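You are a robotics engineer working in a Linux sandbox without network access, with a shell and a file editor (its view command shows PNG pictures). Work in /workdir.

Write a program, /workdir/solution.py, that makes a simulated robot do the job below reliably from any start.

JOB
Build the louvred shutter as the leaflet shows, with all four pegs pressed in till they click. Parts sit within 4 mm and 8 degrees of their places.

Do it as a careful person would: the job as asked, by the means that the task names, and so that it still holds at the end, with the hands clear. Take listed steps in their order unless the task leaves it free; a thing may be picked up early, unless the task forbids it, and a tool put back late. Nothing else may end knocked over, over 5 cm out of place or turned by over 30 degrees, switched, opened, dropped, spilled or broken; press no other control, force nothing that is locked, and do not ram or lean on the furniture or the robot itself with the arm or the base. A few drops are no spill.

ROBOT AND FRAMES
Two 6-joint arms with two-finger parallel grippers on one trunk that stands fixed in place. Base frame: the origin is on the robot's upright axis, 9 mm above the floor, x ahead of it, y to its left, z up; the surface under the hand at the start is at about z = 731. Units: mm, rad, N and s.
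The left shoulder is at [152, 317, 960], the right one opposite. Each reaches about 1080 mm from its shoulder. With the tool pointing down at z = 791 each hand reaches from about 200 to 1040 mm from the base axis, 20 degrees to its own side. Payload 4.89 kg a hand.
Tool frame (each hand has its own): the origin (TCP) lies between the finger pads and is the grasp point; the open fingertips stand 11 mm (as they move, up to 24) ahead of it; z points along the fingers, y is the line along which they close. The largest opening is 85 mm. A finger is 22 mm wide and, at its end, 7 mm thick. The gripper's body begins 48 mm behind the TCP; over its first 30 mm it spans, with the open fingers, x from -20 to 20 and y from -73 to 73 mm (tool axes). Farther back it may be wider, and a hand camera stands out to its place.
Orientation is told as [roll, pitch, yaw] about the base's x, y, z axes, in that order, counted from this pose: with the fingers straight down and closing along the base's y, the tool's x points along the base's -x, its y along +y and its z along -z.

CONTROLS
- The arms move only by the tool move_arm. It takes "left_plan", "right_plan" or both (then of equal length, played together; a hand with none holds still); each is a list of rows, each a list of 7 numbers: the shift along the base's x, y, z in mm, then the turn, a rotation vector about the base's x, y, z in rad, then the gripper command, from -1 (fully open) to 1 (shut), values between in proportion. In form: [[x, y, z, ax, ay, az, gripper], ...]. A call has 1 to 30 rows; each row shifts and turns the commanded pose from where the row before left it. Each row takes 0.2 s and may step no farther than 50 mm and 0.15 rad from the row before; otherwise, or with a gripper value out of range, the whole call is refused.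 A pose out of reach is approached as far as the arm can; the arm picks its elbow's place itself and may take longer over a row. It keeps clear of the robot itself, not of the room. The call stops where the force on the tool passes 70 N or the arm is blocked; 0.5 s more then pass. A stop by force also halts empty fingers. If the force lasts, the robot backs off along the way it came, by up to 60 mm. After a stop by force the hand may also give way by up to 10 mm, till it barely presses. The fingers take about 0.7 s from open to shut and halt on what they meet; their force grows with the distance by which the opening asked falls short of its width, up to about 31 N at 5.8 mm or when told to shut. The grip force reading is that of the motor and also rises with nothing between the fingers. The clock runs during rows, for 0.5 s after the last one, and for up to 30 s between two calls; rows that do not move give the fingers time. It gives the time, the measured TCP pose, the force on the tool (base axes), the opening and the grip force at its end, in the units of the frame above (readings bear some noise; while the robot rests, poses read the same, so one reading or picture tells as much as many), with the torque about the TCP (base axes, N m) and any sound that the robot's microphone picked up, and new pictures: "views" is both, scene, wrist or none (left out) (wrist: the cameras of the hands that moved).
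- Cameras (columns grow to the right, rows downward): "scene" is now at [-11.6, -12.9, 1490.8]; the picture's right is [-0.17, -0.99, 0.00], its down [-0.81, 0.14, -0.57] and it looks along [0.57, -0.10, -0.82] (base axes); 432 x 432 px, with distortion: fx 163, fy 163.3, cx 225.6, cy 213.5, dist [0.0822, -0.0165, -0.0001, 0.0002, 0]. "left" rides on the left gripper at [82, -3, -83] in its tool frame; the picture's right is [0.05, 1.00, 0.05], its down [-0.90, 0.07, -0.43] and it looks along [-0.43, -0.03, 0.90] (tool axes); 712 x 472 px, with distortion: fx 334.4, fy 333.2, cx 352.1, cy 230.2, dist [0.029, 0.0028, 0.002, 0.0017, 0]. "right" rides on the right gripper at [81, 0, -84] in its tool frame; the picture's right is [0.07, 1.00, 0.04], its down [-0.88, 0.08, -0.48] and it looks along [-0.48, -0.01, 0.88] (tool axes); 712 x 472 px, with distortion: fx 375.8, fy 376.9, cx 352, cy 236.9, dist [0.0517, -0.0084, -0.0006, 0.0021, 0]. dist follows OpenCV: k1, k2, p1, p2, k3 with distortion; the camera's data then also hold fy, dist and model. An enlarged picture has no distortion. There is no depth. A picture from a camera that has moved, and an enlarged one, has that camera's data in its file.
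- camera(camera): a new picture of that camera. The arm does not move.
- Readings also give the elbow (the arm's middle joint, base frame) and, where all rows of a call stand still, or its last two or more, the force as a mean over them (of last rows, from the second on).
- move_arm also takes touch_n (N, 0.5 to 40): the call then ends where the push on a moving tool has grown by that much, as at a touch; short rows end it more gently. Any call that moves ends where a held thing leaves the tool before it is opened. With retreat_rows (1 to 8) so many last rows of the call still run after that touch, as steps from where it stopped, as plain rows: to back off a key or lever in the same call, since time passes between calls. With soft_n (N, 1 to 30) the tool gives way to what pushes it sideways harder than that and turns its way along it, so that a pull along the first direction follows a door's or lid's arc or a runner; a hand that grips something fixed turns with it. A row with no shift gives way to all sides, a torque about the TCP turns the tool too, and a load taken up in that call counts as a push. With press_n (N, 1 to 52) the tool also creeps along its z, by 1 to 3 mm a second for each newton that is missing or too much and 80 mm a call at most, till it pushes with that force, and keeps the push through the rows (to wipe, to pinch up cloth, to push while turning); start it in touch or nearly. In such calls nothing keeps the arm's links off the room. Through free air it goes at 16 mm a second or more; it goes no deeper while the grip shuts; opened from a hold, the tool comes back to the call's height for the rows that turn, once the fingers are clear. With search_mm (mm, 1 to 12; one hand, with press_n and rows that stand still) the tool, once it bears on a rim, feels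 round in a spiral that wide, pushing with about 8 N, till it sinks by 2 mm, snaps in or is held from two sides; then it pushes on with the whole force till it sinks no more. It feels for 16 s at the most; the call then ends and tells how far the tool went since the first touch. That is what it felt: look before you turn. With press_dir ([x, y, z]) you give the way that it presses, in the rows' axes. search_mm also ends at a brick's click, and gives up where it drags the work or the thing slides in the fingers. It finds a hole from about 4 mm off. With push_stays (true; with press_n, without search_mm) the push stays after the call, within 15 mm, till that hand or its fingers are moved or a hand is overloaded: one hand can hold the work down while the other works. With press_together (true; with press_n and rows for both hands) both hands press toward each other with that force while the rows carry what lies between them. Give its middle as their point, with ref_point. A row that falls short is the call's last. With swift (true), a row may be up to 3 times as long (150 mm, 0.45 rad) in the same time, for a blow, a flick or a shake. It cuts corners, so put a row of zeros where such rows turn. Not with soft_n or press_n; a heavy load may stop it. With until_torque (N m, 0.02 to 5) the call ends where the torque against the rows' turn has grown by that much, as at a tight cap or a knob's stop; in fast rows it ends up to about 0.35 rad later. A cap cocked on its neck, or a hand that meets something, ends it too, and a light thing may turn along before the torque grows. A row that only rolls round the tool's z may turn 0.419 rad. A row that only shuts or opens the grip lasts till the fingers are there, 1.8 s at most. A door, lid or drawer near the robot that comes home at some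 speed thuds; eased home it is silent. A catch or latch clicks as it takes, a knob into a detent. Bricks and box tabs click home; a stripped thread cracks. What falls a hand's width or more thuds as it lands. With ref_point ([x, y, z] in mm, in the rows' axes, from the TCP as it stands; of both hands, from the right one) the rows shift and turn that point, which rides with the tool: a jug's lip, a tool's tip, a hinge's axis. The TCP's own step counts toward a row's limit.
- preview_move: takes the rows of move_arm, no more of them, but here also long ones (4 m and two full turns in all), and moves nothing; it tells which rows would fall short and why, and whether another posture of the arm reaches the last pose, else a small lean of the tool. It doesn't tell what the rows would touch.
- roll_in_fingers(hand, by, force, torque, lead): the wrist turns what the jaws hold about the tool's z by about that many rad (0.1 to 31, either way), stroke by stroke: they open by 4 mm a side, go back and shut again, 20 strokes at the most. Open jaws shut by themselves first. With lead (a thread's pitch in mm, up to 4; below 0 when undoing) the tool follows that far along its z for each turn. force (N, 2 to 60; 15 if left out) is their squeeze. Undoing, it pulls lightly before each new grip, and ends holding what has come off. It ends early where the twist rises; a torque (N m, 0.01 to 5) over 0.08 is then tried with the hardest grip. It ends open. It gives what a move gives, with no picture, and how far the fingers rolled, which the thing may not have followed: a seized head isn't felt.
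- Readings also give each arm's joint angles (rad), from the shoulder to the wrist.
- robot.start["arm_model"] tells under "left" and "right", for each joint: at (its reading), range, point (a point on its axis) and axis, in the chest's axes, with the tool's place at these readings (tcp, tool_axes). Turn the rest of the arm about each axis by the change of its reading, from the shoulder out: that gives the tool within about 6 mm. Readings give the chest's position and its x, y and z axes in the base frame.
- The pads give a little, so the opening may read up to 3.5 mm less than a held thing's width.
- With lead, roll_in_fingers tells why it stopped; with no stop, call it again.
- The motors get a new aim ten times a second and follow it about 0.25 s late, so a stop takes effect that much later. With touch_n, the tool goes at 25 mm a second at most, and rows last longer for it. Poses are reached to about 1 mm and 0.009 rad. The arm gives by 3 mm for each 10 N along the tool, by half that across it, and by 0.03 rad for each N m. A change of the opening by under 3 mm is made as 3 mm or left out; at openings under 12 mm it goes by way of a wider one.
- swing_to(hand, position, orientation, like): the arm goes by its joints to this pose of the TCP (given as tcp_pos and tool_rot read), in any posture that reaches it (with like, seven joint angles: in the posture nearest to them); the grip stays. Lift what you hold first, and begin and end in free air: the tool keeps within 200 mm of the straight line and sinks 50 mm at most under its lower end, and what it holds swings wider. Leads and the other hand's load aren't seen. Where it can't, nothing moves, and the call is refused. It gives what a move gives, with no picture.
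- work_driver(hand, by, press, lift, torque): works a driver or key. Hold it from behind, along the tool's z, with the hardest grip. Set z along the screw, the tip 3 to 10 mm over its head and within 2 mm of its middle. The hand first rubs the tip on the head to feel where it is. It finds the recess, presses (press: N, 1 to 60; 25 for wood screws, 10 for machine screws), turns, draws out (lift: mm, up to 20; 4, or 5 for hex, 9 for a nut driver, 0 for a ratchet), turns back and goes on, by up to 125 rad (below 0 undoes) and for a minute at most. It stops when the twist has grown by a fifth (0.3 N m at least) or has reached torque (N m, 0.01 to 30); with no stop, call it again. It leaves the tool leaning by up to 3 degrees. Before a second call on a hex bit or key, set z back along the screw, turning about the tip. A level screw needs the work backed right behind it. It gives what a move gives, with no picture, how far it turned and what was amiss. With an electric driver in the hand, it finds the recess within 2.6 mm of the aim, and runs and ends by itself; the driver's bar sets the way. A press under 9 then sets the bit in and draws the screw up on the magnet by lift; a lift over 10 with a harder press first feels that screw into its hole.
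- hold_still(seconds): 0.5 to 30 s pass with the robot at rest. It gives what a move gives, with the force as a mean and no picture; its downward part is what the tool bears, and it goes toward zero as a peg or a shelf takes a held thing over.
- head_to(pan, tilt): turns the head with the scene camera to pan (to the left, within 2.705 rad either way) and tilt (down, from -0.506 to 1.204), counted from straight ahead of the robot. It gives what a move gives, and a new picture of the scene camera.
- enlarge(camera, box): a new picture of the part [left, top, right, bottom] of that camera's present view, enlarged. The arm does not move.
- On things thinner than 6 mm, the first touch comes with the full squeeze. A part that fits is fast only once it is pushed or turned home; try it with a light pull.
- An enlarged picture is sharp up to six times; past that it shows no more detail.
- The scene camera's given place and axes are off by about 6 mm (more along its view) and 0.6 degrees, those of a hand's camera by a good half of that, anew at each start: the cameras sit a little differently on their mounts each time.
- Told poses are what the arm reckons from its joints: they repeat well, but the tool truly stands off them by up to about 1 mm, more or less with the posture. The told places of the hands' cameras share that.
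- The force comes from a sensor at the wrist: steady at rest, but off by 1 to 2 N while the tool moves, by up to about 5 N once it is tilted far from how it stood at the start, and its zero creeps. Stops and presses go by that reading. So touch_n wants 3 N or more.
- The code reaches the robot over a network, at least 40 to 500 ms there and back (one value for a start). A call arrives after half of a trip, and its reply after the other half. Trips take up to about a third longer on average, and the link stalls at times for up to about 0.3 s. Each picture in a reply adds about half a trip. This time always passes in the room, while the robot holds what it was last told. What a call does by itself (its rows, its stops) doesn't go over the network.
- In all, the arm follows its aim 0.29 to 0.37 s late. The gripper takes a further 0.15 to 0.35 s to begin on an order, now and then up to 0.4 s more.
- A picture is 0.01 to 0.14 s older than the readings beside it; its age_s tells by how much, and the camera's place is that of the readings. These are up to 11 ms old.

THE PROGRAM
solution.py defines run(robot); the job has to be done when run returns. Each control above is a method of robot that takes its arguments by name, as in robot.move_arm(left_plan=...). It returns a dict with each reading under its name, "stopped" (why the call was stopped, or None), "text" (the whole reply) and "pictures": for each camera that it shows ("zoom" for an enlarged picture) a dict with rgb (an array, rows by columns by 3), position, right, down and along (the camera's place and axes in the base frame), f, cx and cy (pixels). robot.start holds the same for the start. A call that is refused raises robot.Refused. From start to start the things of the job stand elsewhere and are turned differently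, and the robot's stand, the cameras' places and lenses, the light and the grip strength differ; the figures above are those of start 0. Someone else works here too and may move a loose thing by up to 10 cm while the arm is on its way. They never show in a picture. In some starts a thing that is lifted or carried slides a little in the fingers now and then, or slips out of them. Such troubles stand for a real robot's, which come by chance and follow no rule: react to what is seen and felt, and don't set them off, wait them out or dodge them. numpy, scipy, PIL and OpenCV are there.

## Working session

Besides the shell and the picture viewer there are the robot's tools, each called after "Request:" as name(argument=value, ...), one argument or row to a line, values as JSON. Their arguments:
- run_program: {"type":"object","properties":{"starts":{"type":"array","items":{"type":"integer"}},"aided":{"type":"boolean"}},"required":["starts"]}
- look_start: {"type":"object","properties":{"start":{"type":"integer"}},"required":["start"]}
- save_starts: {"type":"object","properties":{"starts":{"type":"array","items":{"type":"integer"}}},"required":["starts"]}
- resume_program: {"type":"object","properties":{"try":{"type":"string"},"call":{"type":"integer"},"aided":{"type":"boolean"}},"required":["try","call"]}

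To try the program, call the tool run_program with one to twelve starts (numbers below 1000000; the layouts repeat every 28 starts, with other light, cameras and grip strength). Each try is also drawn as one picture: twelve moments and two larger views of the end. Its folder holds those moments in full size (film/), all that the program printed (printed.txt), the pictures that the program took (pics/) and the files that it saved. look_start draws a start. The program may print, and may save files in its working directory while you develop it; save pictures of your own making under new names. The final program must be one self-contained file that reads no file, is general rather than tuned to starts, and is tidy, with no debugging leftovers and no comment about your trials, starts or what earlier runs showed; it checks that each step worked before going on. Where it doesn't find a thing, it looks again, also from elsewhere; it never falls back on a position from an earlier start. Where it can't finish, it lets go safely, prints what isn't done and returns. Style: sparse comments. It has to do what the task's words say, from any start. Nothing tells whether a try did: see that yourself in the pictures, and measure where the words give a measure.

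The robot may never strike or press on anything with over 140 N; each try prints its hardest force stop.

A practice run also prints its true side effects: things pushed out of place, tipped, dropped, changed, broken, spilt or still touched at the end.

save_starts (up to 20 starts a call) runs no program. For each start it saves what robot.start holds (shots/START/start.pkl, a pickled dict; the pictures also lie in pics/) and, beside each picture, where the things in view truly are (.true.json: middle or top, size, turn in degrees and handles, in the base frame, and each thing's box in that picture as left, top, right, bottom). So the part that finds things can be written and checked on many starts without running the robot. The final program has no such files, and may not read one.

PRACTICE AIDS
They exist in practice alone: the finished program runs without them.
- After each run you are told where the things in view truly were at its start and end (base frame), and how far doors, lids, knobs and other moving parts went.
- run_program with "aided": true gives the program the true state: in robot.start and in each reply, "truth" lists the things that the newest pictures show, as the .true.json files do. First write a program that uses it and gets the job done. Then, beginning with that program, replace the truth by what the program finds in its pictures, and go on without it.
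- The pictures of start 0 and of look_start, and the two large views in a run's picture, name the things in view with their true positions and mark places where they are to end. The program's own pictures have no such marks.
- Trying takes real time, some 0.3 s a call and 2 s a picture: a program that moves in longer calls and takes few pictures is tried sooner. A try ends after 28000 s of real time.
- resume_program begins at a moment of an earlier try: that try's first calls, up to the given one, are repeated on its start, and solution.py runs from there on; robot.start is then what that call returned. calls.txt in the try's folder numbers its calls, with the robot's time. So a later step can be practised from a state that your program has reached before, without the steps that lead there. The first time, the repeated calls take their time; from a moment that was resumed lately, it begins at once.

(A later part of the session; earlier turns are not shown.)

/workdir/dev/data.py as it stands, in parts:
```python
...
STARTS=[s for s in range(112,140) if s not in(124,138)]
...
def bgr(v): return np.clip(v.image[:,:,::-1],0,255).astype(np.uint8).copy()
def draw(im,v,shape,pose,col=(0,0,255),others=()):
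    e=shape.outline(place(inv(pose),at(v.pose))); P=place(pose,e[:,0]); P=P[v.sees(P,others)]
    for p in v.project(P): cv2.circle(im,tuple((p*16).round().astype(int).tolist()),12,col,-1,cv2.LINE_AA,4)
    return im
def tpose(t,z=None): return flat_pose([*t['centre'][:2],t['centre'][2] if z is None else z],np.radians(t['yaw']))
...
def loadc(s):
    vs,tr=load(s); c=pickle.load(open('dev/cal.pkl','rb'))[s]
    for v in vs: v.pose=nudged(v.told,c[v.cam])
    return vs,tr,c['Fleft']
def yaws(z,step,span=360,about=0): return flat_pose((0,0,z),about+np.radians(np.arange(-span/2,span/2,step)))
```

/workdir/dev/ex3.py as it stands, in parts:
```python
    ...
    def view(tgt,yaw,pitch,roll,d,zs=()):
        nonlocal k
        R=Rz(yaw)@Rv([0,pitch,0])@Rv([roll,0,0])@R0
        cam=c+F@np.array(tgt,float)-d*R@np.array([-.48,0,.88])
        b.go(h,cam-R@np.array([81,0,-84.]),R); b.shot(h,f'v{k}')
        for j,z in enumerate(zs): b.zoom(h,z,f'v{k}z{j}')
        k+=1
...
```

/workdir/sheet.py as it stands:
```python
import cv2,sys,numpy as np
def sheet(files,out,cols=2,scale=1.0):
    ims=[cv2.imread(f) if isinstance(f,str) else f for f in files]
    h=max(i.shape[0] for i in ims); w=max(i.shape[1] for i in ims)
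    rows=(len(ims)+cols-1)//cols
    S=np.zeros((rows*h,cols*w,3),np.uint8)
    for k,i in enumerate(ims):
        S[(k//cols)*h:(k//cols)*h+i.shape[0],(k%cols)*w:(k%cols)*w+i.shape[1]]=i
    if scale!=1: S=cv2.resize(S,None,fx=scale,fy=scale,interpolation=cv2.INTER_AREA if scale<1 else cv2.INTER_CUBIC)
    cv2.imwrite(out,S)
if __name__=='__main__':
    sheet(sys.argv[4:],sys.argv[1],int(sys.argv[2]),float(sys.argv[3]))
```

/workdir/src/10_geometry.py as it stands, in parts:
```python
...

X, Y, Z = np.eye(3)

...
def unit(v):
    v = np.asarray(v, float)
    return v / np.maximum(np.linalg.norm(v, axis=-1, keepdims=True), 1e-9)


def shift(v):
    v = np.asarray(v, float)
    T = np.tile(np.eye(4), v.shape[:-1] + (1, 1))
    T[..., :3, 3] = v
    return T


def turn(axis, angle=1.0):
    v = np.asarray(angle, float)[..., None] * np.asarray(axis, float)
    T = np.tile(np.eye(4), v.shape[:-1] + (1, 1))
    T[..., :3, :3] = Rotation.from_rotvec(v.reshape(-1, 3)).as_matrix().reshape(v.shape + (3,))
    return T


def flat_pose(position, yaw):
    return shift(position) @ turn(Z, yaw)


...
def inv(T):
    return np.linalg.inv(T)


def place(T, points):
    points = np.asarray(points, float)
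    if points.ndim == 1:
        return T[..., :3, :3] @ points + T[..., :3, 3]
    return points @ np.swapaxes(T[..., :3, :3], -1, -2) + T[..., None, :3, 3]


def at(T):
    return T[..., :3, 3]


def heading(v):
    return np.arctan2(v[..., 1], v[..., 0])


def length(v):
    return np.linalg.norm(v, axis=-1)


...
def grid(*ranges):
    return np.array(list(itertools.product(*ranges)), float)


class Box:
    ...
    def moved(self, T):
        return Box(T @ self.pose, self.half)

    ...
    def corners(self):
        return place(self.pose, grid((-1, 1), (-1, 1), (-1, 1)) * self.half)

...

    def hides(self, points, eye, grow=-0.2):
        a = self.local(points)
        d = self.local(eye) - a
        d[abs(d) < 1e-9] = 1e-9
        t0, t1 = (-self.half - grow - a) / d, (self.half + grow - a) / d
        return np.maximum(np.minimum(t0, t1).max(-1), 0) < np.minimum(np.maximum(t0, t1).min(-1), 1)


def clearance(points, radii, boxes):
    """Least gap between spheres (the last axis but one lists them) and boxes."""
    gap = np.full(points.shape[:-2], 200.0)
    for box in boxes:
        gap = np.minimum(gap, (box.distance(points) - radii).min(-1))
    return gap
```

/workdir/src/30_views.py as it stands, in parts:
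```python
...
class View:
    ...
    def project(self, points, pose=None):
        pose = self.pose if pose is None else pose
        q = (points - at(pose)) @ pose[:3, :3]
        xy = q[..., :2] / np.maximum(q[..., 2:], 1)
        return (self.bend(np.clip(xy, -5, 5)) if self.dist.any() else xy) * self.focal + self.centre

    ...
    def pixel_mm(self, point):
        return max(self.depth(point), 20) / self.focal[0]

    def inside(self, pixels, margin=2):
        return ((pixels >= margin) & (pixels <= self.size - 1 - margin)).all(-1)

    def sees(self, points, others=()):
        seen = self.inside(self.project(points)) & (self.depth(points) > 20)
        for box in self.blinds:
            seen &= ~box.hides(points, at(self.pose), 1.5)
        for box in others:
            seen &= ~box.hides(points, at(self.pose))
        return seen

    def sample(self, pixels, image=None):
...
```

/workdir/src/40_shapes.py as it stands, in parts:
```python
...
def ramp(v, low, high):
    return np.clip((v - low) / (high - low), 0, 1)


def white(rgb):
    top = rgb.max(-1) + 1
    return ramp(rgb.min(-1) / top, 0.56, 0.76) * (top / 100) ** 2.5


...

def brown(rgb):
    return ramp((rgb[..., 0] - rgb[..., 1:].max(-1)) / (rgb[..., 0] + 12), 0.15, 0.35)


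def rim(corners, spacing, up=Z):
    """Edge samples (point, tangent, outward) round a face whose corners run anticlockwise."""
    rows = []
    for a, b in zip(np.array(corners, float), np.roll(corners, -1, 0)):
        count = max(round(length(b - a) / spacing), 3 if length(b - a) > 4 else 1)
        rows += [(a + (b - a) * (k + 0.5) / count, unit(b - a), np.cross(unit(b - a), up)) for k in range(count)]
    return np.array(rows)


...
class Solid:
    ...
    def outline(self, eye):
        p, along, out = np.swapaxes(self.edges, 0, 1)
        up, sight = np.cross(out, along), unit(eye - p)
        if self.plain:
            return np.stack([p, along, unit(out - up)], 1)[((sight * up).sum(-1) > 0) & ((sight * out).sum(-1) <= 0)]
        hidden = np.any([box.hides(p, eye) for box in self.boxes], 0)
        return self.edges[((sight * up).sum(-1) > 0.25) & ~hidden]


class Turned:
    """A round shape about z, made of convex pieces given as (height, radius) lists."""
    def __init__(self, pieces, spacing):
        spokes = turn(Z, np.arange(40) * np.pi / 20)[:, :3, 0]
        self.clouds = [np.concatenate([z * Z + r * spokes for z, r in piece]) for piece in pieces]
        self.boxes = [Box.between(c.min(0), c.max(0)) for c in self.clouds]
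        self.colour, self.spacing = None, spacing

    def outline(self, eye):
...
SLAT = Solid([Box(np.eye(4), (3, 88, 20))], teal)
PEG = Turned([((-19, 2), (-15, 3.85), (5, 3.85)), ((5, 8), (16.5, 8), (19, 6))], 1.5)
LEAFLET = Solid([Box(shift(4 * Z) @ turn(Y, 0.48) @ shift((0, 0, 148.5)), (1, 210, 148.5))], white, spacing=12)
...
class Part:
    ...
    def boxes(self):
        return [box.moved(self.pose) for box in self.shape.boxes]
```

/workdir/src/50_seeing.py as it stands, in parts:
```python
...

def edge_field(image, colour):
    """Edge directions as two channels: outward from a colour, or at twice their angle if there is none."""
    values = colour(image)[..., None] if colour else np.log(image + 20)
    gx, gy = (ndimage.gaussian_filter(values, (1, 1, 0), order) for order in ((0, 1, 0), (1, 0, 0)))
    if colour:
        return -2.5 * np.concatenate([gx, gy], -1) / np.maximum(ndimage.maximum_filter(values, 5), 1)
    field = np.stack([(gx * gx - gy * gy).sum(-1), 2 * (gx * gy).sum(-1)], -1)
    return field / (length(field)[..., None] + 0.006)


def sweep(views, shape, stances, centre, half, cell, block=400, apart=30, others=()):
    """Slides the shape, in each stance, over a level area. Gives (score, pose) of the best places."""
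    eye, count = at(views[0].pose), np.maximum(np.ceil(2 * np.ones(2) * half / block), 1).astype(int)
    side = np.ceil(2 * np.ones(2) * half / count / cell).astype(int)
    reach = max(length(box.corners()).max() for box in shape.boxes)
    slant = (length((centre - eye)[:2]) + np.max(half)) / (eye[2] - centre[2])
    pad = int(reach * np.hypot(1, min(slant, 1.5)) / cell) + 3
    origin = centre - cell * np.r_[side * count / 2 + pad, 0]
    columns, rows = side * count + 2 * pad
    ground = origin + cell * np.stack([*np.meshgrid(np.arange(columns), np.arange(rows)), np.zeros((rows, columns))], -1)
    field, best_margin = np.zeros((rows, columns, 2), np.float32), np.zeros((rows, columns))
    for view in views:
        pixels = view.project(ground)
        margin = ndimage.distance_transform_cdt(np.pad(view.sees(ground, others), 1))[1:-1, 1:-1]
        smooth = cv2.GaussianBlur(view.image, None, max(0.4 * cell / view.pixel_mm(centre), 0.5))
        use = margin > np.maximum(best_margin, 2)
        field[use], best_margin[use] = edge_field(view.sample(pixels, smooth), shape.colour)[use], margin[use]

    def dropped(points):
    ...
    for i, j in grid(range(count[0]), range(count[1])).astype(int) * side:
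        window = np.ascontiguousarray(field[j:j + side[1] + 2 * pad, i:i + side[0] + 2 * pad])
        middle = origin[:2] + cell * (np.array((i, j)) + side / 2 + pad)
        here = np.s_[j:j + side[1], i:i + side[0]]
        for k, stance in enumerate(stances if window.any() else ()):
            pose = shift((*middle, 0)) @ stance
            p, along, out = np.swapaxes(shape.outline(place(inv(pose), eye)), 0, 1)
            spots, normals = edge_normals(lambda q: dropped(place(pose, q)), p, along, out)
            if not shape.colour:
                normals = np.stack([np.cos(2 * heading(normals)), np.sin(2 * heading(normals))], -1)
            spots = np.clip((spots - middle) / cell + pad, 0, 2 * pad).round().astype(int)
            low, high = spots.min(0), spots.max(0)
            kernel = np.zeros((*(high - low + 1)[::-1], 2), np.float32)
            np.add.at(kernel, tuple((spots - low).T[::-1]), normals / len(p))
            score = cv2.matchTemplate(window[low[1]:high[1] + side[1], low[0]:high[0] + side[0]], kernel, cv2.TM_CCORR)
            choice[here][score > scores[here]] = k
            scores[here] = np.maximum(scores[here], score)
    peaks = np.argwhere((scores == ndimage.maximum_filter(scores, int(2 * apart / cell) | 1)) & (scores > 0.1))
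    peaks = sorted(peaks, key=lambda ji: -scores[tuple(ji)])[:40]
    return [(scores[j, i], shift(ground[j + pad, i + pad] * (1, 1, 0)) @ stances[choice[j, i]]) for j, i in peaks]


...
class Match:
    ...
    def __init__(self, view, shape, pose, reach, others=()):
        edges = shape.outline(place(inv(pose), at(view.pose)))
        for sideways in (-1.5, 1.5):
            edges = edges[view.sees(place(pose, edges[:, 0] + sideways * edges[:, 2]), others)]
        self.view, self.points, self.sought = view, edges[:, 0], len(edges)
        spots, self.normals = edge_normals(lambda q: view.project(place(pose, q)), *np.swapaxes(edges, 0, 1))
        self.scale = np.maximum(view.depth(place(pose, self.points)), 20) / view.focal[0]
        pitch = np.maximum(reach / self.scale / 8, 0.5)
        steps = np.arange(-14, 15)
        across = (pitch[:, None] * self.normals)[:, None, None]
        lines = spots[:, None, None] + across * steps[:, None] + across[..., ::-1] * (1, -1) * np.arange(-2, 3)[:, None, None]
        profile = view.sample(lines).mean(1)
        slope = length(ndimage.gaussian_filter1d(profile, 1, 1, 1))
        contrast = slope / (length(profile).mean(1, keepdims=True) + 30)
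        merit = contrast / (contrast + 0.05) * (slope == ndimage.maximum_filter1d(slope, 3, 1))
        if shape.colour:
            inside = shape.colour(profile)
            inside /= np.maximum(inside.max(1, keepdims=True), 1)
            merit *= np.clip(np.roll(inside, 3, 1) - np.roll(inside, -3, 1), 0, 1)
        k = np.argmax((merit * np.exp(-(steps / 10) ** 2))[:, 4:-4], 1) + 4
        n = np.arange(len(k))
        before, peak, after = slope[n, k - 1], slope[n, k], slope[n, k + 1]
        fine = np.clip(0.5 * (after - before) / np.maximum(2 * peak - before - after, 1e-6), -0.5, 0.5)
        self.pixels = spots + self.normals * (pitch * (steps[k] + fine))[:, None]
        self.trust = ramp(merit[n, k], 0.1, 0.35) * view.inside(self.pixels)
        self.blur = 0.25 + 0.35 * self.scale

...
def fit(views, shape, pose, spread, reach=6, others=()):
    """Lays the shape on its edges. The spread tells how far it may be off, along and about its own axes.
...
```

View /workdir/v/a.png

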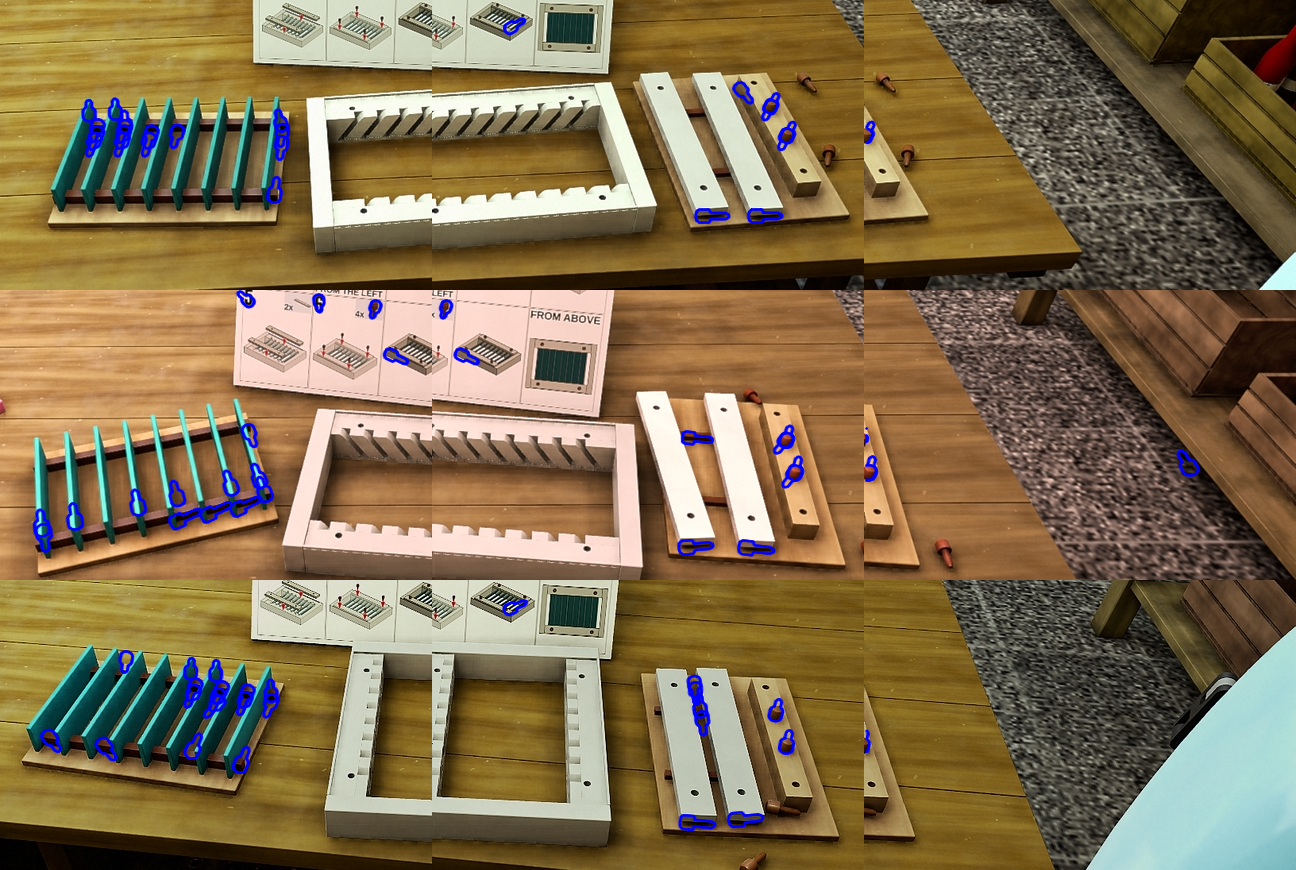

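```bash
cd /workdir && cat > dev/t9.py <<'E'
from data import *
# statistics of inside / outside colours of true lying pegs in close-ups and tiles
A=[];B=[];W=[]
G={}
for s in STARTS:
    vs,tr,F=loadc(s); tz=F[2,3]; G[s]=[]
    for t in tr['peg']:
        c=np.array(t['centre'])
        zs=[v for v in vs if v.label in('peg','peg2') and length(v.project(c)-v.size/2)<60]
        if t['tilt']<45 or not zs: continue
        st=np.concatenate([yaws(c[2],8)@turn(Y,np.radians(t['tilt']))])
        q=sweep(zs[:1],PEG,st,c,4,.7)
        P,sup=fit(zs,PEG,q[0][1],(2,2,2,.1,.1,1e-3),2.5); G[s].append(P)
        if sup<.75 or length(at(P)-c)>2: print(s,round(sup,2),at(P)-c,np.degrees(np.arccos(P[2,2])).round(),t['tilt'])
        for v in [v for v in vs if v.label=='tile' and v.sees(c[None],Part(FRAME,F).boxes())[0]][:1]:
            e=PEG.outline(place(inv(P),at(v.pose)))
            a,b=(v.sample(v.project(place(P,e[:,0]+k*e[:,2]))) for k in(-2.5,4)); A.append(a);B.append(b)
pickle.dump(G,open('dev/pegs.pkl','wb'))
for off in(5,15,30,60):
  for wb in(0,.25,.5,.75):
   for wl in(0,.2,.4):
    f=lambda c:np.log(c+off)@[1-wl,-(1-wb),-wb]
    d=np.array([np.mean(f(a)-f(b)) for a,b in zip(A,B)]); fr=np.array([np.mean(f(a)>f(b)+.05) for a,b in zip(A,B)])
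    if fr.mean()>.8: print(off,wb,wl,'diff',np.percentile(d,[0,10,50]),'frac',np.percentile(fr,[0,10,50]),'in',np.percentile([f(a).mean() for a in A],[0,10,50]),'out',np.percentile([f(b).mean() for b in B],[50,90,100]))
E
cd dev && python t9.py
```

```text
112 0.63 [ 2.49 -2.25 -2.59] 90.0 90
112 0.55 [ 1.94 -1.59  0.79] 85.0 90
113 0.78 [-1.15  0.57  1.55] 90.0 90
115 0.51 [ 1.43 -1.85 -1.37] 90.0 90
118 0.61 [ 2.1  -1.44 -2.12] 93.0 90
119 0.74 [ 1.08 -1.07 -1.25] 88.0 90
120 0.48 [ 1.67 -1.43 -0.78] 84.0 90
121 0.66 [ 2.49 -1.5  -1.72] 87.0 90
122 0.7 [ 1.42 -1.26 -1.09] 88.0 90
122 0.59 [ 2.82 -3.87 -1.03] 97.0 90
123 0.61 [ 0.2  -2.38 -1.94] 85.0 90
125 0.59 [0.19 0.14 1.38] 90.0 90
125 0.83 [-1.45 -1.85 -0.33] 89.0 90
126 0.69 [ 0.21 -0.39  0.26] 95.0 90
127 0.71 [0.16 0.22 0.82] 89.0 90
128 0.72 [ 0.93 -0.94 -2.18] 98.0 90
129 0.84 [ 2.76  1.79 -3.25] 88.0 90
129 0.65 [ 2.75 -3.95 -2.21] 96.0 90
131 0.71 [ 1.27  1.   -0.37] 86.0 90
133 0.6 [ 1.88 -2.34 -0.76] 88.0 90
137 0.7 [ 0.56 -0.85 -1.31] 86.0 90
139 0.56 [ 1.05 -3.46 -2.22] 82.0 90
```

```bash
cd /workdir && cat > dev/t10.py <<'E'
from data import *
out=[]
for s in (112,115,120,122,129,139):
    vs,tr,F=loadc(s); tz=F[2,3]; R=[]
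    for t in tr['peg']:
        c=np.array(t['centre'])
        zs=[v for v in vs if v.label in('peg','peg2') and length(v.project(c)-v.size/2)<60]
        if t['tilt']<45 or not zs: continue
        st=np.concatenate([yaws(c[2],8)@turn(Y,np.radians(t['tilt']))])
        q=sweep(zs[:1],PEG,st,c,4,.7)
        P,sup=fit(zs,PEG,q[0][1],(2,2,2,.1,.1,1e-3),2.5); R.append((sup,q[0][1],zs))
    sup,P,zs=min(R,key=lambda r:r[0])
    for v in zs[:2]:
        x,y=v.project(at(P)).astype(int); out.append(cv2.resize(draw(bgr(v),v,PEG,P,(255,0,0))[y-110:y+110,x-110:x+110],None,fx=1.5,fy=1.5))
sheet(out,'v/a.png',4)
E
cd dev && python t10.py
```

```text
(no output)
```

View /workdir/v/a.png

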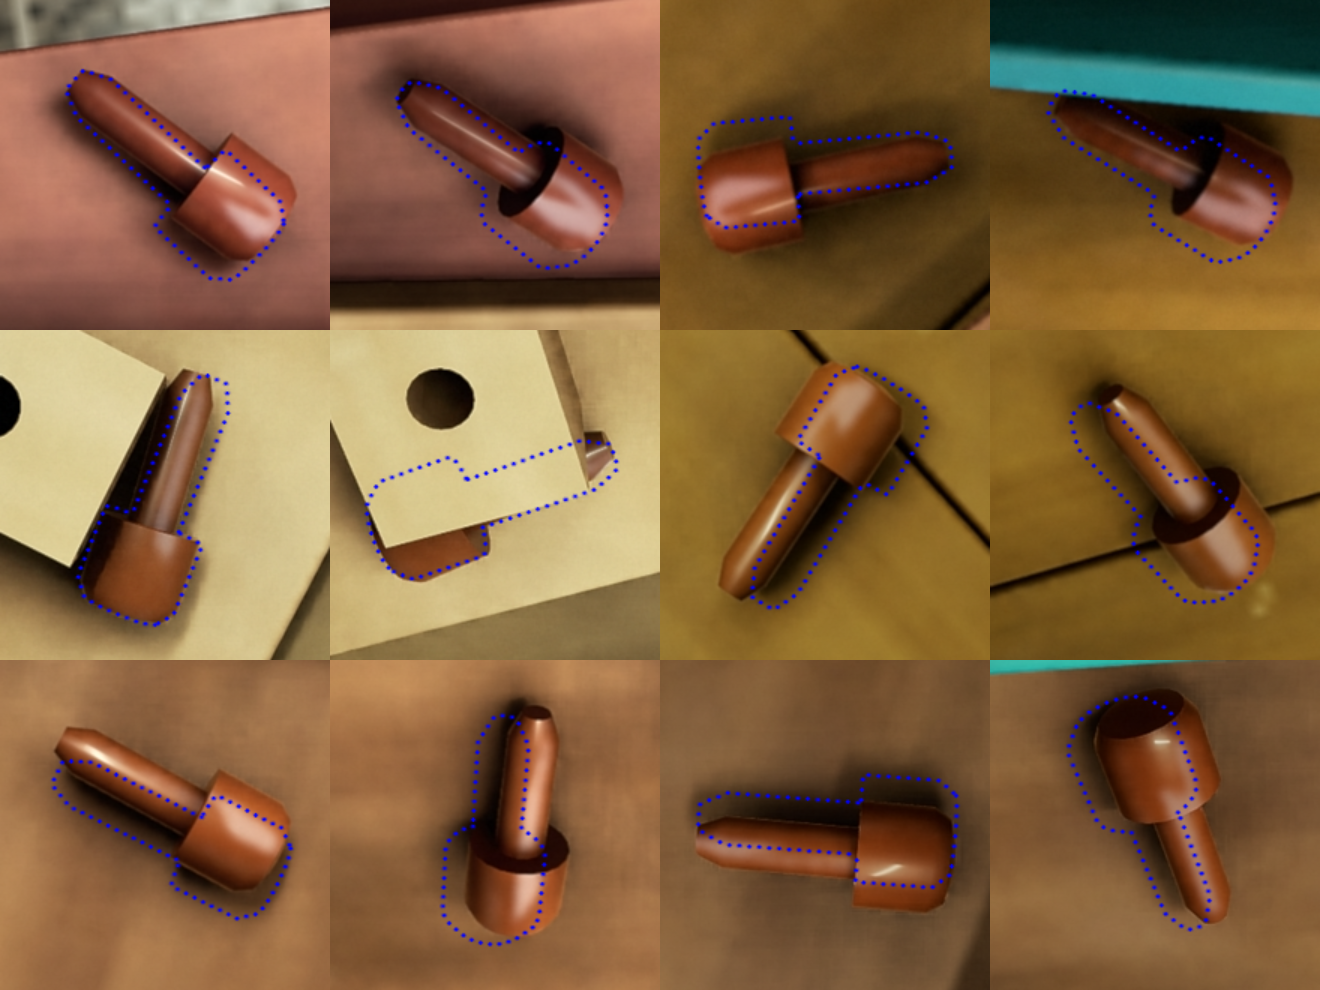

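```bash
cd /workdir && cat > dev/t9.py <<'E'
from data import *
D={'tile':[],'peg':[],'hand':[]}
G={}
def known(tr,F):
    tz=F[2,3]
    b=Part(FRAME,F).boxes()+Part(TRAY,tpose(tr['peg board'][0],tz)).boxes()+Part(RACK,tpose(tr['slat board'][0],tz)).boxes()
    return b+[STRIP.boxes[0].moved(tpose(t)) for t in tr['strip']]+[SLAT.boxes[0].moved(tpose(t)) for t in tr['slat']]
if __name__=='__main__':
  for s in STARTS:
    vs,tr,F=loadc(s); tz=F[2,3]; G[s]=[]; ob=known(tr,F)
    for t in tr['peg']:
        c=np.array(t['centre'])
        zs=[v for v in vs if v.label in('peg','peg2') and length(v.project(c)-v.size/2)<60]
        if t['tilt']<45 or not zs: G[s].append(shift(c)); continue
        st=shift(c)@yaws(0,5)@turn(Y,np.radians(t['tilt'])); v=zs[0]; sc=[]
        for P in st:
            e=PEG.outline(place(inv(P),at(v.pose))); a,b=(v.sample(v.project(place(P,e[:,0]+k*e[:,2]))) for k in(-1.5,1.5))
            sc.append(np.clip((np.log(a+10)-np.log(b+10))@[2,-1,-1],-.3,.3).mean())
        P,sup=fit(zs,PEG,st[np.argmax(sc)],(1,1,1,.05,.05,1e-3),1.5,ob); G[s].append(P)
        if sup<.75 or length(at(P)-c)>2: print(s,round(sup,2),at(P)-c,np.degrees(np.arccos(P[2,2])).round(),t['tilt'])
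        for v in vs:
            e=PEG.outline(place(inv(P),at(v.pose))); k='tile' if v.label=='tile' else 'peg' if v.label in('peg','peg2') else 'hand' if v.cam!='scene' else None
            if k and v.sees(place(P,e[:,0]),ob).mean()>.95 and v.pixel_mm(c)<1.6:
                D[k].append([v.sample(v.project(place(P,e[:,0]+j*e[:,2]))) for j in((-1,1) if k=='peg' else(-2.2,2.2))])
  pickle.dump(G,open('dev/pegs.pkl','wb'))
  for k,L in D.items():
    R=[]
    for off,wb,wl in grid((5,15,30,60),(0,.15,.3,.45,.6),(-.3,-.15,0,.15,.3)):
        f=lambda c:np.log(c+off)@[1-wl,-(1-wb),-wb]
        d=np.array([np.mean(f(a)-f(b)) for a,b in L]); fr=np.array([np.mean(np.clip((f(a)-f(b))/(.4*np.median(d)),-1,1)) for a,b in L])
        R.append((np.percentile(fr,10),off,wb,wl,'diff',np.percentile(d,[0,10,50]),'frac',np.percentile(fr,[0,10,50]),'in',np.percentile([f(a).mean() for a,b in L],[0,10,50])))
    print(k,len(L))
    for r in sorted(R,key=lambda r:-r[0])[:4]: print(*r[1:])
E
cd dev && python t9.py
```

```text
125 0.57 [-0.    0.42 -0.11] 91.0 90
135 0.74 [ 0.6   0.28 -0.12] 89.0 90
tile 55
5.0 0.0 -0.3 diff [0.07 0.12 0.24] frac [0.36 0.65 0.92] in [1.8  1.92 2.02]
5.0 0.15 -0.3 diff [0.07 0.12 0.25] frac [0.32 0.6  0.85] in [1.88 2.01 2.09]
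15.0 0.0 -0.15 diff [0.04 0.08 0.18] frac [0.32 0.59 0.94] in [1.06 1.15 1.24]
30.0 0.0 -0.15 diff [-0.    0.05  0.13] frac [-0.01  0.54  0.93] in [1.01 1.07 1.15]
peg 103
5.0 0.0 -0.15 diff [0.04 0.21 0.35] frac [0.21 0.69 0.97] in [1.16 1.25 1.38]
5.0 0.15 -0.3 diff [0.07 0.25 0.42] frac [0.33 0.66 0.97] in [1.84 1.97 2.16]
5.0 0.15 -0.15 diff [0.12 0.27 0.4 ] frac [0.34 0.66 0.96] in [1.26 1.36 1.5 ]
5.0 0.0 0.0 diff [0.08 0.21 0.35] frac [0.28 0.65 0.96] in [0.55 0.6  0.71]
hand 117
5.0 0.0 -0.15 diff [-0.01  0.11  0.24] frac [-0.14  0.54  0.96] in [1.13 1.22 1.31]
15.0 0.0 0.0 diff [-0.01  0.08  0.19] frac [-0.13  0.52  0.94] in [0.36 0.46 0.53]
30.0 0.0 0.0 diff [-0.01  0.06  0.15] frac [-0.18  0.51  0.95] in [0.31 0.37 0.43]
60.0 0.0 0.15 diff [-0.01  0.04  0.11] frac [-0.14  0.51  0.93] in [-0.53 -0.46 -0.42]
```

```bash
cd /workdir && python - <<'E'
s=open('src/50_seeing.py').read()
a=s.index('def edge_field'); b=s.index('def sweep')
s=s[:a]+'''def harmonics(angle, signed):
    return np.stack([f(n * angle) for n in ((1, 3) if signed else (2, 4)) for f in (np.cos, np.sin)], -1) * (0.8, 0.8, 0.6, 0.6)


def edge_field(image, colour):
    """Strength and direction of edges: those that lead out of a colour, or any if none is given."""
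    values = colour(image)[..., None] if colour else np.log(image + 20)
    gx, gy = (ndimage.gaussian_filter(values, (1, 1, 0), order) for order in ((0, 1, 0), (1, 0, 0)))
    if colour:
        strength = np.hypot(gx, gy)
        return harmonics(np.arctan2(-gy, -gx)[..., 0], True) * strength / np.hypot(strength, 0.15)
    double = np.stack([(gx * gx - gy * gy).sum(-1), 2 * (gx * gy).sum(-1)], -1)
    return harmonics(heading(double) / 2, False) * (length(double) / (length(double) + 0.006))[..., None]


'''+s[b:]
s=s.replace('''            if not shape.colour:
                normals = np.stack([np.cos(2 * heading(normals)), np.sin(2 * heading(normals))], -1)
''','').replace("(rows, columns, 2), np.float32","(rows, columns, 4), np.float32").replace("[::-1], 2), np.float32)","[::-1], 4), np.float32)").replace("normals / len(p))","harmonics(heading(normals), shape.colour) / len(p))")
s=s.replace('''            inside /= np.maximum(inside.max(1, keepdims=True), 1)
            merit *= np.clip(np.roll(inside, 3, 1) - np.roll(inside, -3, 1), 0, 1)
''','''            inside = np.exp(2 * (inside - inside.max(1, keepdims=True))) if shape.colour is white else inside
            merit *= np.clip(np.roll(inside, 3, 1) - np.roll(inside, -3, 1) + 0.6 * (shape.colour is reddish), 0, 1)
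''')
open('src/50_seeing.py','w').write(s)
s=open('src/40_shapes.py').read()
s=s.replace("return ramp(rgb.min(-1) / top, 0.56, 0.76) * (top / 100) ** 2.5","return ramp(rgb.min(-1) / top, 0.52, 0.74) * 1.25 * np.log(np.maximum(top / 50, 1))")
a=s.index('def brown'); b=s.index('def rim(')
s=s[:a]+'''def reddish(rgb):
    return 4 * np.log(np.maximum((rgb[..., 0] + 10) / (rgb[..., 1] + 10), 1.25))


'''+s[b:]
s=s.replace("self.colour, self.spacing = None, spacing","self.colour, self.spacing = reddish, spacing")
open('src/40_shapes.py','w').write(s)
E
cat > dev/t7.py <<'E'
from data import *
from t9 import known
import time
from multiprocessing import Pool
def stands_out(view,P,ob):
    e=PEG.outline(place(inv(P),at(view.pose))); e=e[view.sees(place(P,e[:,0]),ob)]
    if len(e)<10: return 0,0
    a,b=(view.sample(view.project(place(P,e[:,0]+k*e[:,2]))) for k in(-2,2.5))
    d=np.clip((reddish(a)-reddish(b))/.5,-1,1); w=np.maximum(e[:,2]@e[::4,2].T,0)**4
    return (d@w/w.sum(0)).min(),ramp(a[:,0],35,60).mean()*ramp(a[:,0]/(a[:,1]+1),1.3,1.6).mean()
def one(s):
    vs,tr,F=loadc(s); tz=F[2,3]
    tiles=[v for v in vs if v.label=='tile']; t0=time.time()
    ob=known(tr,F); hi=[b for b in ob if b.corners()[:,2].max()>tz+12]; hi2=[b for b in ob if b.corners()[:,2].max()>tz+40]
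    c=sweep(tiles,PEG,yaws(tz+18,15)@turn(Y,np.pi/2),np.array([820,0,tz+17]),(330,800),1.5,block=330,apart=10,others=hi)[:25]
    c+=sweep(tiles,HEAD,[shift((0,0,tz+31))],np.array([820,0,tz+43]),(330,800),1.5,block=330,apart=10,others=hi2)[:12]
    R=[]
    for sc,p in c:
        P,sup=fit(tiles,PEG,p,(2,2,2,.15,.15,1e-3),2,ob)
        v=min(tiles,key=lambda v:length(v.project(at(P))-v.size/2)); ds,br=stands_out(v,P,ob)
        d=[length(np.cross(unit(at(P)-at(v.pose)),at(P)-t['centre'])) for t in tr['peg']]
        R.append((sc*sup*br*(.3+max(ds,0)),int(np.argmin(d)) if min(d)<20 else -1,sc,sup,br,ds,unit(place(P,12*Z)-at(v.pose))))
    R.sort(key=lambda r:-r[0]); K=[]
    for r in R:
        if all(length(r[6]-k[6])>.014 for k in K): K.append(r)
    return f"{s} "+' '.join(f"{'abcd.'[r[1]]}{r[0]*100:.0f}" for r in K[:8])+str([(np.array(t['centre']).astype(int).tolist(),t['tilt']) for i,t in enumerate(tr['peg']) if i not in [r[1] for r in K[:8]]])
HEAD=Turned([((5, 8), (16.5, 8), (19, 6))], 1.5)
if __name__=='__main__':
    for r in Pool(2).map(one,STARTS): print(r)
E
cd dev && export OMP_NUM_THREADS=1 OPENBLAS_NUM_THREADS=1 && time python t7.py
```

```text
112 c69 b64 .36 .19 .15 .12 .10 .9[([882, -545, 751], 90), ([537, -420, 751], 90)]
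113 c71 d52 b52 a39 .6 .4 .4 .3[]
114 b24 .23 a20 .20 .19 .18 c16 .16[([765, -447, 767], 90)]
115 c48 .17 .16 b14 a13 .11 .8 .8[([983, -148, 746], 90)]
116 c78 b46 a32 d25 .19 .18 .15 .12[]
117 c114 b105 d60 a54 .26 .26 .14 .13[]
118 b69 d60 .31 .19 .16 .16 .11 .10[([761, -429, 752], 103), ([999, -28, 749], 90)]
119 d85 b57 a30 .22 c21 .19 .16 .14[]
120 b68 a67 c48 .24 .14 .13 .10 .10[([853, -598, 757], 90)]
121 c65 a30 b28 .27 .26 .24 .15 .11[([660, -354, 750], 90)]
122 c74 b63 a27 d26 .20 .13 .12 .8[]
123 b113 c107 a69 d47 .30 .25 .15 .14[]
125 c83 a58 d47 .30 b30 .15 .15 .15[]
126 b93 c93 d23 .17 a14 .13 .9 .8[]
127 a39 .38 c36 .30 .23 .16 .15 .15[([869, 494, 773], 0), ([924, 409, 759], 90)]
128 c45 b35 a32 .18 .17 .13 .13 .12[([826, -448, 755], 90)]
129 b59 c21 d17 a10 .4 .3 .2 .0[]
130 c50 a44 b41 .30 .27 .22 .17 .13[([644, -467, 766], 90)]
131 b87 d57 a53 c46 .25 .22 .16 .15[]
132 b100 a59 d51 c47 .19 .19 .19 .16[]
133 b75 c64 d37 .29 .20 a17 .12 .12[]
134 b101 c94 d45 a34 .29 .27 .26 .22[]
135 c64 b58 d43 .18 .16 .15 .11 .10[([894, -531, 763], 90)]
136 c41 b39 a39 .20 .14 .12 .10 d9[]
137 b86 c81 a50 d44 .24 .17 .12 .7[]
139 d57 .36 .30 .28 .27 .27 .26 .16[([973, -302, 743], 90), ([718, 459, 766], 0), ([710, 399, 766], 0)]
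real	2m51.299s
user	5m6.964s
sys	0m9.935s
```

```bash
cd /workdir && cat > dev/t8.py <<'E'
from t7 import *
def two(s):
    vs,tr,F=loadc(s); tz=F[2,3]
    tiles=[v for v in vs if v.label=='tile']; t0=time.time()
    ob=known(tr,F); hi=[b for b in ob if b.corners()[:,2].max()>tz+12]; hi2=[b for b in ob if b.corners()[:,2].max()>tz+40]
    c=sweep(tiles,PEG,yaws(tz+18,15)@turn(Y,np.pi/2),np.array([820,0,tz+17]),(330,800),1.5,block=330,apart=10,others=hi)[:25]
    c+=sweep(tiles,HEAD,[shift((0,0,tz+31))],np.array([820,0,tz+43]),(330,800),1.5,block=330,apart=10,others=hi2)[:12]
    R=[]
    def crop(p,P=None,txt=''):
        v=min(tiles,key=lambda v:length(v.project(p)-v.size/2)); im=bgr(v)
        im=cv2.resize(cv2.getRectSubPix(im,(48,48),tuple(v.project(p).tolist())),None,fx=2.5,fy=2.5)
        if P is not None:
            for q in (v.project(place(P,PEG.outline(place(inv(P),at(v.pose)))[::3,0]))-v.project(p))*2.5+60: cv2.circle(im,tuple(q.astype(int).tolist()),1,(255,255,0),-1)
        cv2.putText(im,txt,(0,12),0,.45,(255,255,255)); return im
    for sc,p in c:
        P,sup=fit(tiles,PEG,p,(2,2,2,.15,.15,1e-3),2,ob)
        v=min(tiles,key=lambda v:length(v.project(at(P))-v.size/2)); ds,br=stands_out(v,P,ob)
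        R.append((sc*sup*br*(.3+max(ds,0)),crop(at(P),P,f'{sc*100:.0f} {sup*100:.0f} {ds*100:.0f}')))
    R.sort(key=lambda r:-r[0])
    return [r[1] for r in R[:8]]+[crop(np.array(t['centre'])) for t in tr['peg']]
if __name__=='__main__': sheet(sum(Pool(2).map(two,(112,114,121,127,130,139)),[]),'v/a.png',12)
E
cd dev && export OMP_NUM_THREADS=1 OPENBLAS_NUM_THREADS=1 && python t8.py
```

```text
(no output)
```

View /workdir/v/a.png

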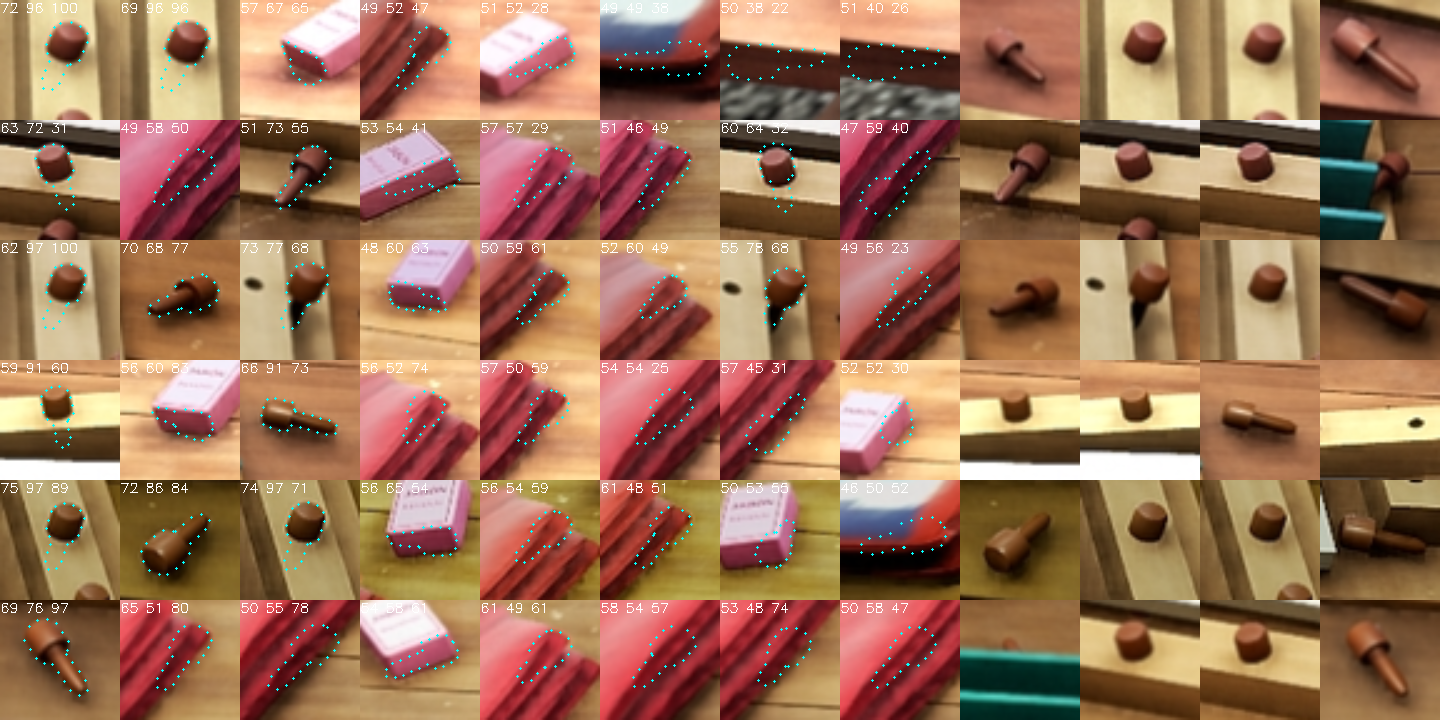

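```bash
cd /workdir && python - <<'E'
s=open('src/10_geometry.py').read()
s=s.replace('''def clearance(points''','''def hidden(points, eye, boxes, grow=-0.2):
    rays, out = unit(points - eye), np.zeros(points.shape[:-1], bool)
    for box in boxes:
        to = at(box.pose) - eye
        beyond = to @ to - (length(box.half) + 3) ** 2
        near = rays @ to > (np.sqrt(beyond) if beyond > 0 else -np.inf)
        if near.any():
            out[near] |= box.hides(points[near], eye, grow)
    return out


def clearance(points''').replace("def hides(self, points, eye, grow=-0.2):","def hides(self, points, eye, grow):")
open('src/10_geometry.py','w').write(s)
s=open('src/30_views.py').read()
s=s.replace('''        for box in self.blinds:
            seen &= ~box.hides(points, at(self.pose), 1.5)
        for box in others:
            seen &= ~box.hides(points, at(self.pose))
        return seen
''','''        seen[seen] = ~hidden(points[seen], at(self.pose), self.blinds, 1.5) & ~hidden(points[seen], at(self.pose), others)
        return seen
''')
open('src/30_views.py','w').write(s)
s=open('src/40_shapes.py').read()
s=s.replace('''        hidden = np.any([box.hides(p, eye) for box in self.boxes], 0)
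        return self.edges[((sight * up).sum(-1) > 0.25) & ~hidden]''','''        return self.edges[((sight * up).sum(-1) > 0.25) & ~hidden(p, eye, self.boxes)]''')
s=s.replace('''    return 4 * np.log(np.maximum((rgb[..., 0] + 10) / (rgb[..., 1] + 10), 1.25))
''','''    r, g, b = np.moveaxis(rgb, -1, 0) + 10
    return 4 * np.log(np.maximum(r / g / 1.25, 1)) * ramp((g - b + 6) / (abs(r - b) + 6), -0.02, 0.06)
''')
s=s.replace("PEG = Turned([((-19, 2), (-15, 3.85), (5, 3.85)), ((5, 8), (16.5, 8), (19, 6))], 1.5)","""PEG_STEM, PEG_HEAD = ((-19, 2), (-15, 3.85), (5, 3.85)), ((5, 8), (16.5, 8), (19, 6))
PEG, KNOB = Turned([PEG_STEM, PEG_HEAD], 1.5), Turned([PEG_HEAD], 1.5)""")
open('src/40_shapes.py','w').write(s)
E
cat >> src/50_seeing.py <<'E'
def stands_out(views, pose, others):
    """Near 1 where a peg's outline encloses something redder than what lies on every side of it."""
    view = min(views, key=lambda v: length(v.project(at(pose)) / v.size - 0.5))
    p, _, out = np.swapaxes(PEG.outline(place(inv(pose), at(view.pose))), 0, 1)
    seen = view.sees(place(pose, p - 2 * out), others)
    if seen.sum() < 20:
        return 0.0
    p, out = p[seen], out[seen]
    inner, *outer = (view.sample(view.project(place(pose, p + k * out))) for k in (-2, 2.5, 6))
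    redder = np.clip((reddish(inner) - reddish(np.array(outer))) / 0.4, -1, 1).mean(0)
    sides = np.maximum(out @ out[::4].T, 0) ** 4
    return ramp((redder @ sides / sides.sum(0)).min(), -0.3, 0.9) * ramp(inner[:, 0], 25, 50).mean()


def peg_hints(views, table, centre, half, others):
    """Gives (merit, pose) of what looks like a lying or standing peg."""
    lying = flat_pose((0, 0, table + 12), np.radians(np.arange(0, 360, 15))) @ turn(Y, np.pi / 2)
    found = []
    for shape, stances, level in ((PEG, lying, 12), (KNOB, [shift((0, 0, table + 31))], 43)):
        hits = sweep(views, shape, stances, np.r_[centre[:2], table + level], half, 1.5, 260, 10, others)
        hits = sorted(((score * stands_out(views, pose, others), pose) for score, pose in hits), key=lambda h: -h[0])
        for merit, pose in hits[:10]:
            pose, support = fit(views, PEG, pose, (2, 2, 2, 0.15, 0.15, FIXED), 2, others)
            found.append((support * np.sqrt(merit * stands_out(views, pose, others)), pose))
    return found


E
sed -i 's/^X, Y, Z = np.eye(3)/X, Y, Z = np.eye(3)\nFIXED = 1e-4/' src/10_geometry.py
sed -i 's/\[:40\]$/[:80]/' src/50_seeing.py
cat > dev/t7.py <<'E'
from data import *
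from t9 import known
import time
from multiprocessing import Pool
def one(s):
    vs,tr,F=loadc(s); tz=F[2,3]; ob=known(tr,F); txt=str(s); t0=time.time()
    for lab,c,half in(('tile',np.array([820,0]),(330,800)),('strip',tr['peg board'][0]['centre'],250),('slat',tr['slat board'][0]['centre'],250)):
        V=[v for v in vs if v.label==lab]; K=[]
        if not V: continue
        eye=at(V[0].pose)
        for m,P in sorted(peg_hints(V,tz,c,half,ob),key=lambda h:-h[0]):
            d=[length(np.cross(unit(at(P)-eye),at(P)-t['centre'])) for t in tr['peg']]; ray=unit(place(P,12*Z)-eye)*length(at(P)-eye)
            if all(length(np.cross(unit(ray),k[2]))>14 for k in K): K.append((m,int(np.argmin(d)) if min(d)<22 else -1,ray))
        last=max([i for i,k in enumerate(K) if k[1]>=0],default=-1)
        txt+=' | '+' '.join(f"{'abcd.'[r[1]]}{r[0]*100:.0f}" for r in K[:last+2])
    return txt+f' {time.time()-t0:.0f}s'
if __name__=='__main__':
    for r in Pool(2).map(one,STARTS): print(r)
E
cd dev && export OMP_NUM_THREADS=1 OPENBLAS_NUM_THREADS=1 && python t7.py
```

```text
112 | b84 c77 .43 .28 .27 .23 .21 d19 .18 | b81 c77 d64 .9 a8 .7 | .43 6s
113 | c76 b68 d54 a50 .12 | c81 b62 d50 a39 .21 | .43 6s
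114 | c33 b30 d27 a25 .19 .18 .15 .13 .13 .13 a12 .8 | b84 c82 a65 .16 .15 .13 .11 a11 .9 | d42 .30 6s
115 | c57 .22 | a81 b80 .22 | d48 c44 .43 6s
116 | c75 b54 a37 d29 .23 | b73 c61 a41 d40 .8 .8 .7 .6 a4 .4 | .33 6s
117 | c90 b89 a70 d62 .28 | c76 a73 d71 b67 .14 | .29 6s
118 | b76 d66 .22 .21 .21 a20 .14 | b79 d66 a15 a14 .12 .9 .8 .8 a7 .6 | .34 6s
119 | b70 d68 a40 .38 c33 .22 | b82 d77 c19 .13 | .25 6s
120 | b75 a70 c47 .37 | b79 a71 d38 c37 .6 c5 .5 .4 a3 .2 d1 | .40 6s
121 | c80 a40 b35 .30 .26 .23 .23 .20 .18 .14 .14 .12 d10 .10 | c85 d45 b32 a23 .15 .11 .10 .8 .7 .6 a5 .5 | .31 7s
122 | b81 c81 a44 d41 .28 | b78 c72 d50 a29 .15 | .30 7s
123 | b94 c93 a61 d51 .23 | b84 c82 a76 d67 .16 | .34 6s
125 | c83 a64 d51 b33 .31 | c85 a75 b60 d57 .10 | .52 7s
126 | b86 c72 d37 a24 .14 | b81 c80 d21 .21 a18 .11 | .40 6s
127 | a61 c46 .26 .24 .22 .20 .19 .16 .12 b11 .7 .6 c6 .5 | a79 b73 d71 .16 d15 .12 .11 .8 .5 .5 .5 .5 .5 .4 d4 .4 d3 .2 | c72 .31 7s
128 | c60 b49 a41 .24 | c82 b68 .10 | a72 .25 .23 .21 .18 .17 .14 .12 a10 .10 d9 .8 6s
129 | b59 d34 a28 c21 .15 | a82 b70 d57 .9 .7 .6 .5 .4 .3 a3 .3 | .36 c33 .32 7s
130 | c64 a55 b55 .31 | a48 d48 b41 c32 .6 .5 d4 .3 | .25 6s
131 | b77 a67 d55 c54 .27 | b84 c76 d49 a17 .14 .14 .9 .7 .5 .5 a2 .1 | .34 7s
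132 | b89 a65 c55 d53 .26 | b81 c66 d55 a25 .10 | .44 7s
133 | b80 c74 d50 a47 .20 | b83 d77 c70 a52 .6 | .22 6s
134 | c84 b84 d57 a43 .35 | c80 b78 d65 .11 | .40 7s
135 | c79 b64 d64 a27 .24 | a78 d54 .11 .10 .10 .8 .7 .5 .5 a4 c0 | .43 6s
136 | b70 c65 a40 d20 .15 | c81 b78 d40 a31 .9 | .35 6s
137 | c82 b82 d56 a53 .17 | b76 c65 a61 .10 | .30 6s
139 | d58 .24 .22 .21 .21 b16 .16 | b81 c78 .11 | d56 a54 .41 7s
```

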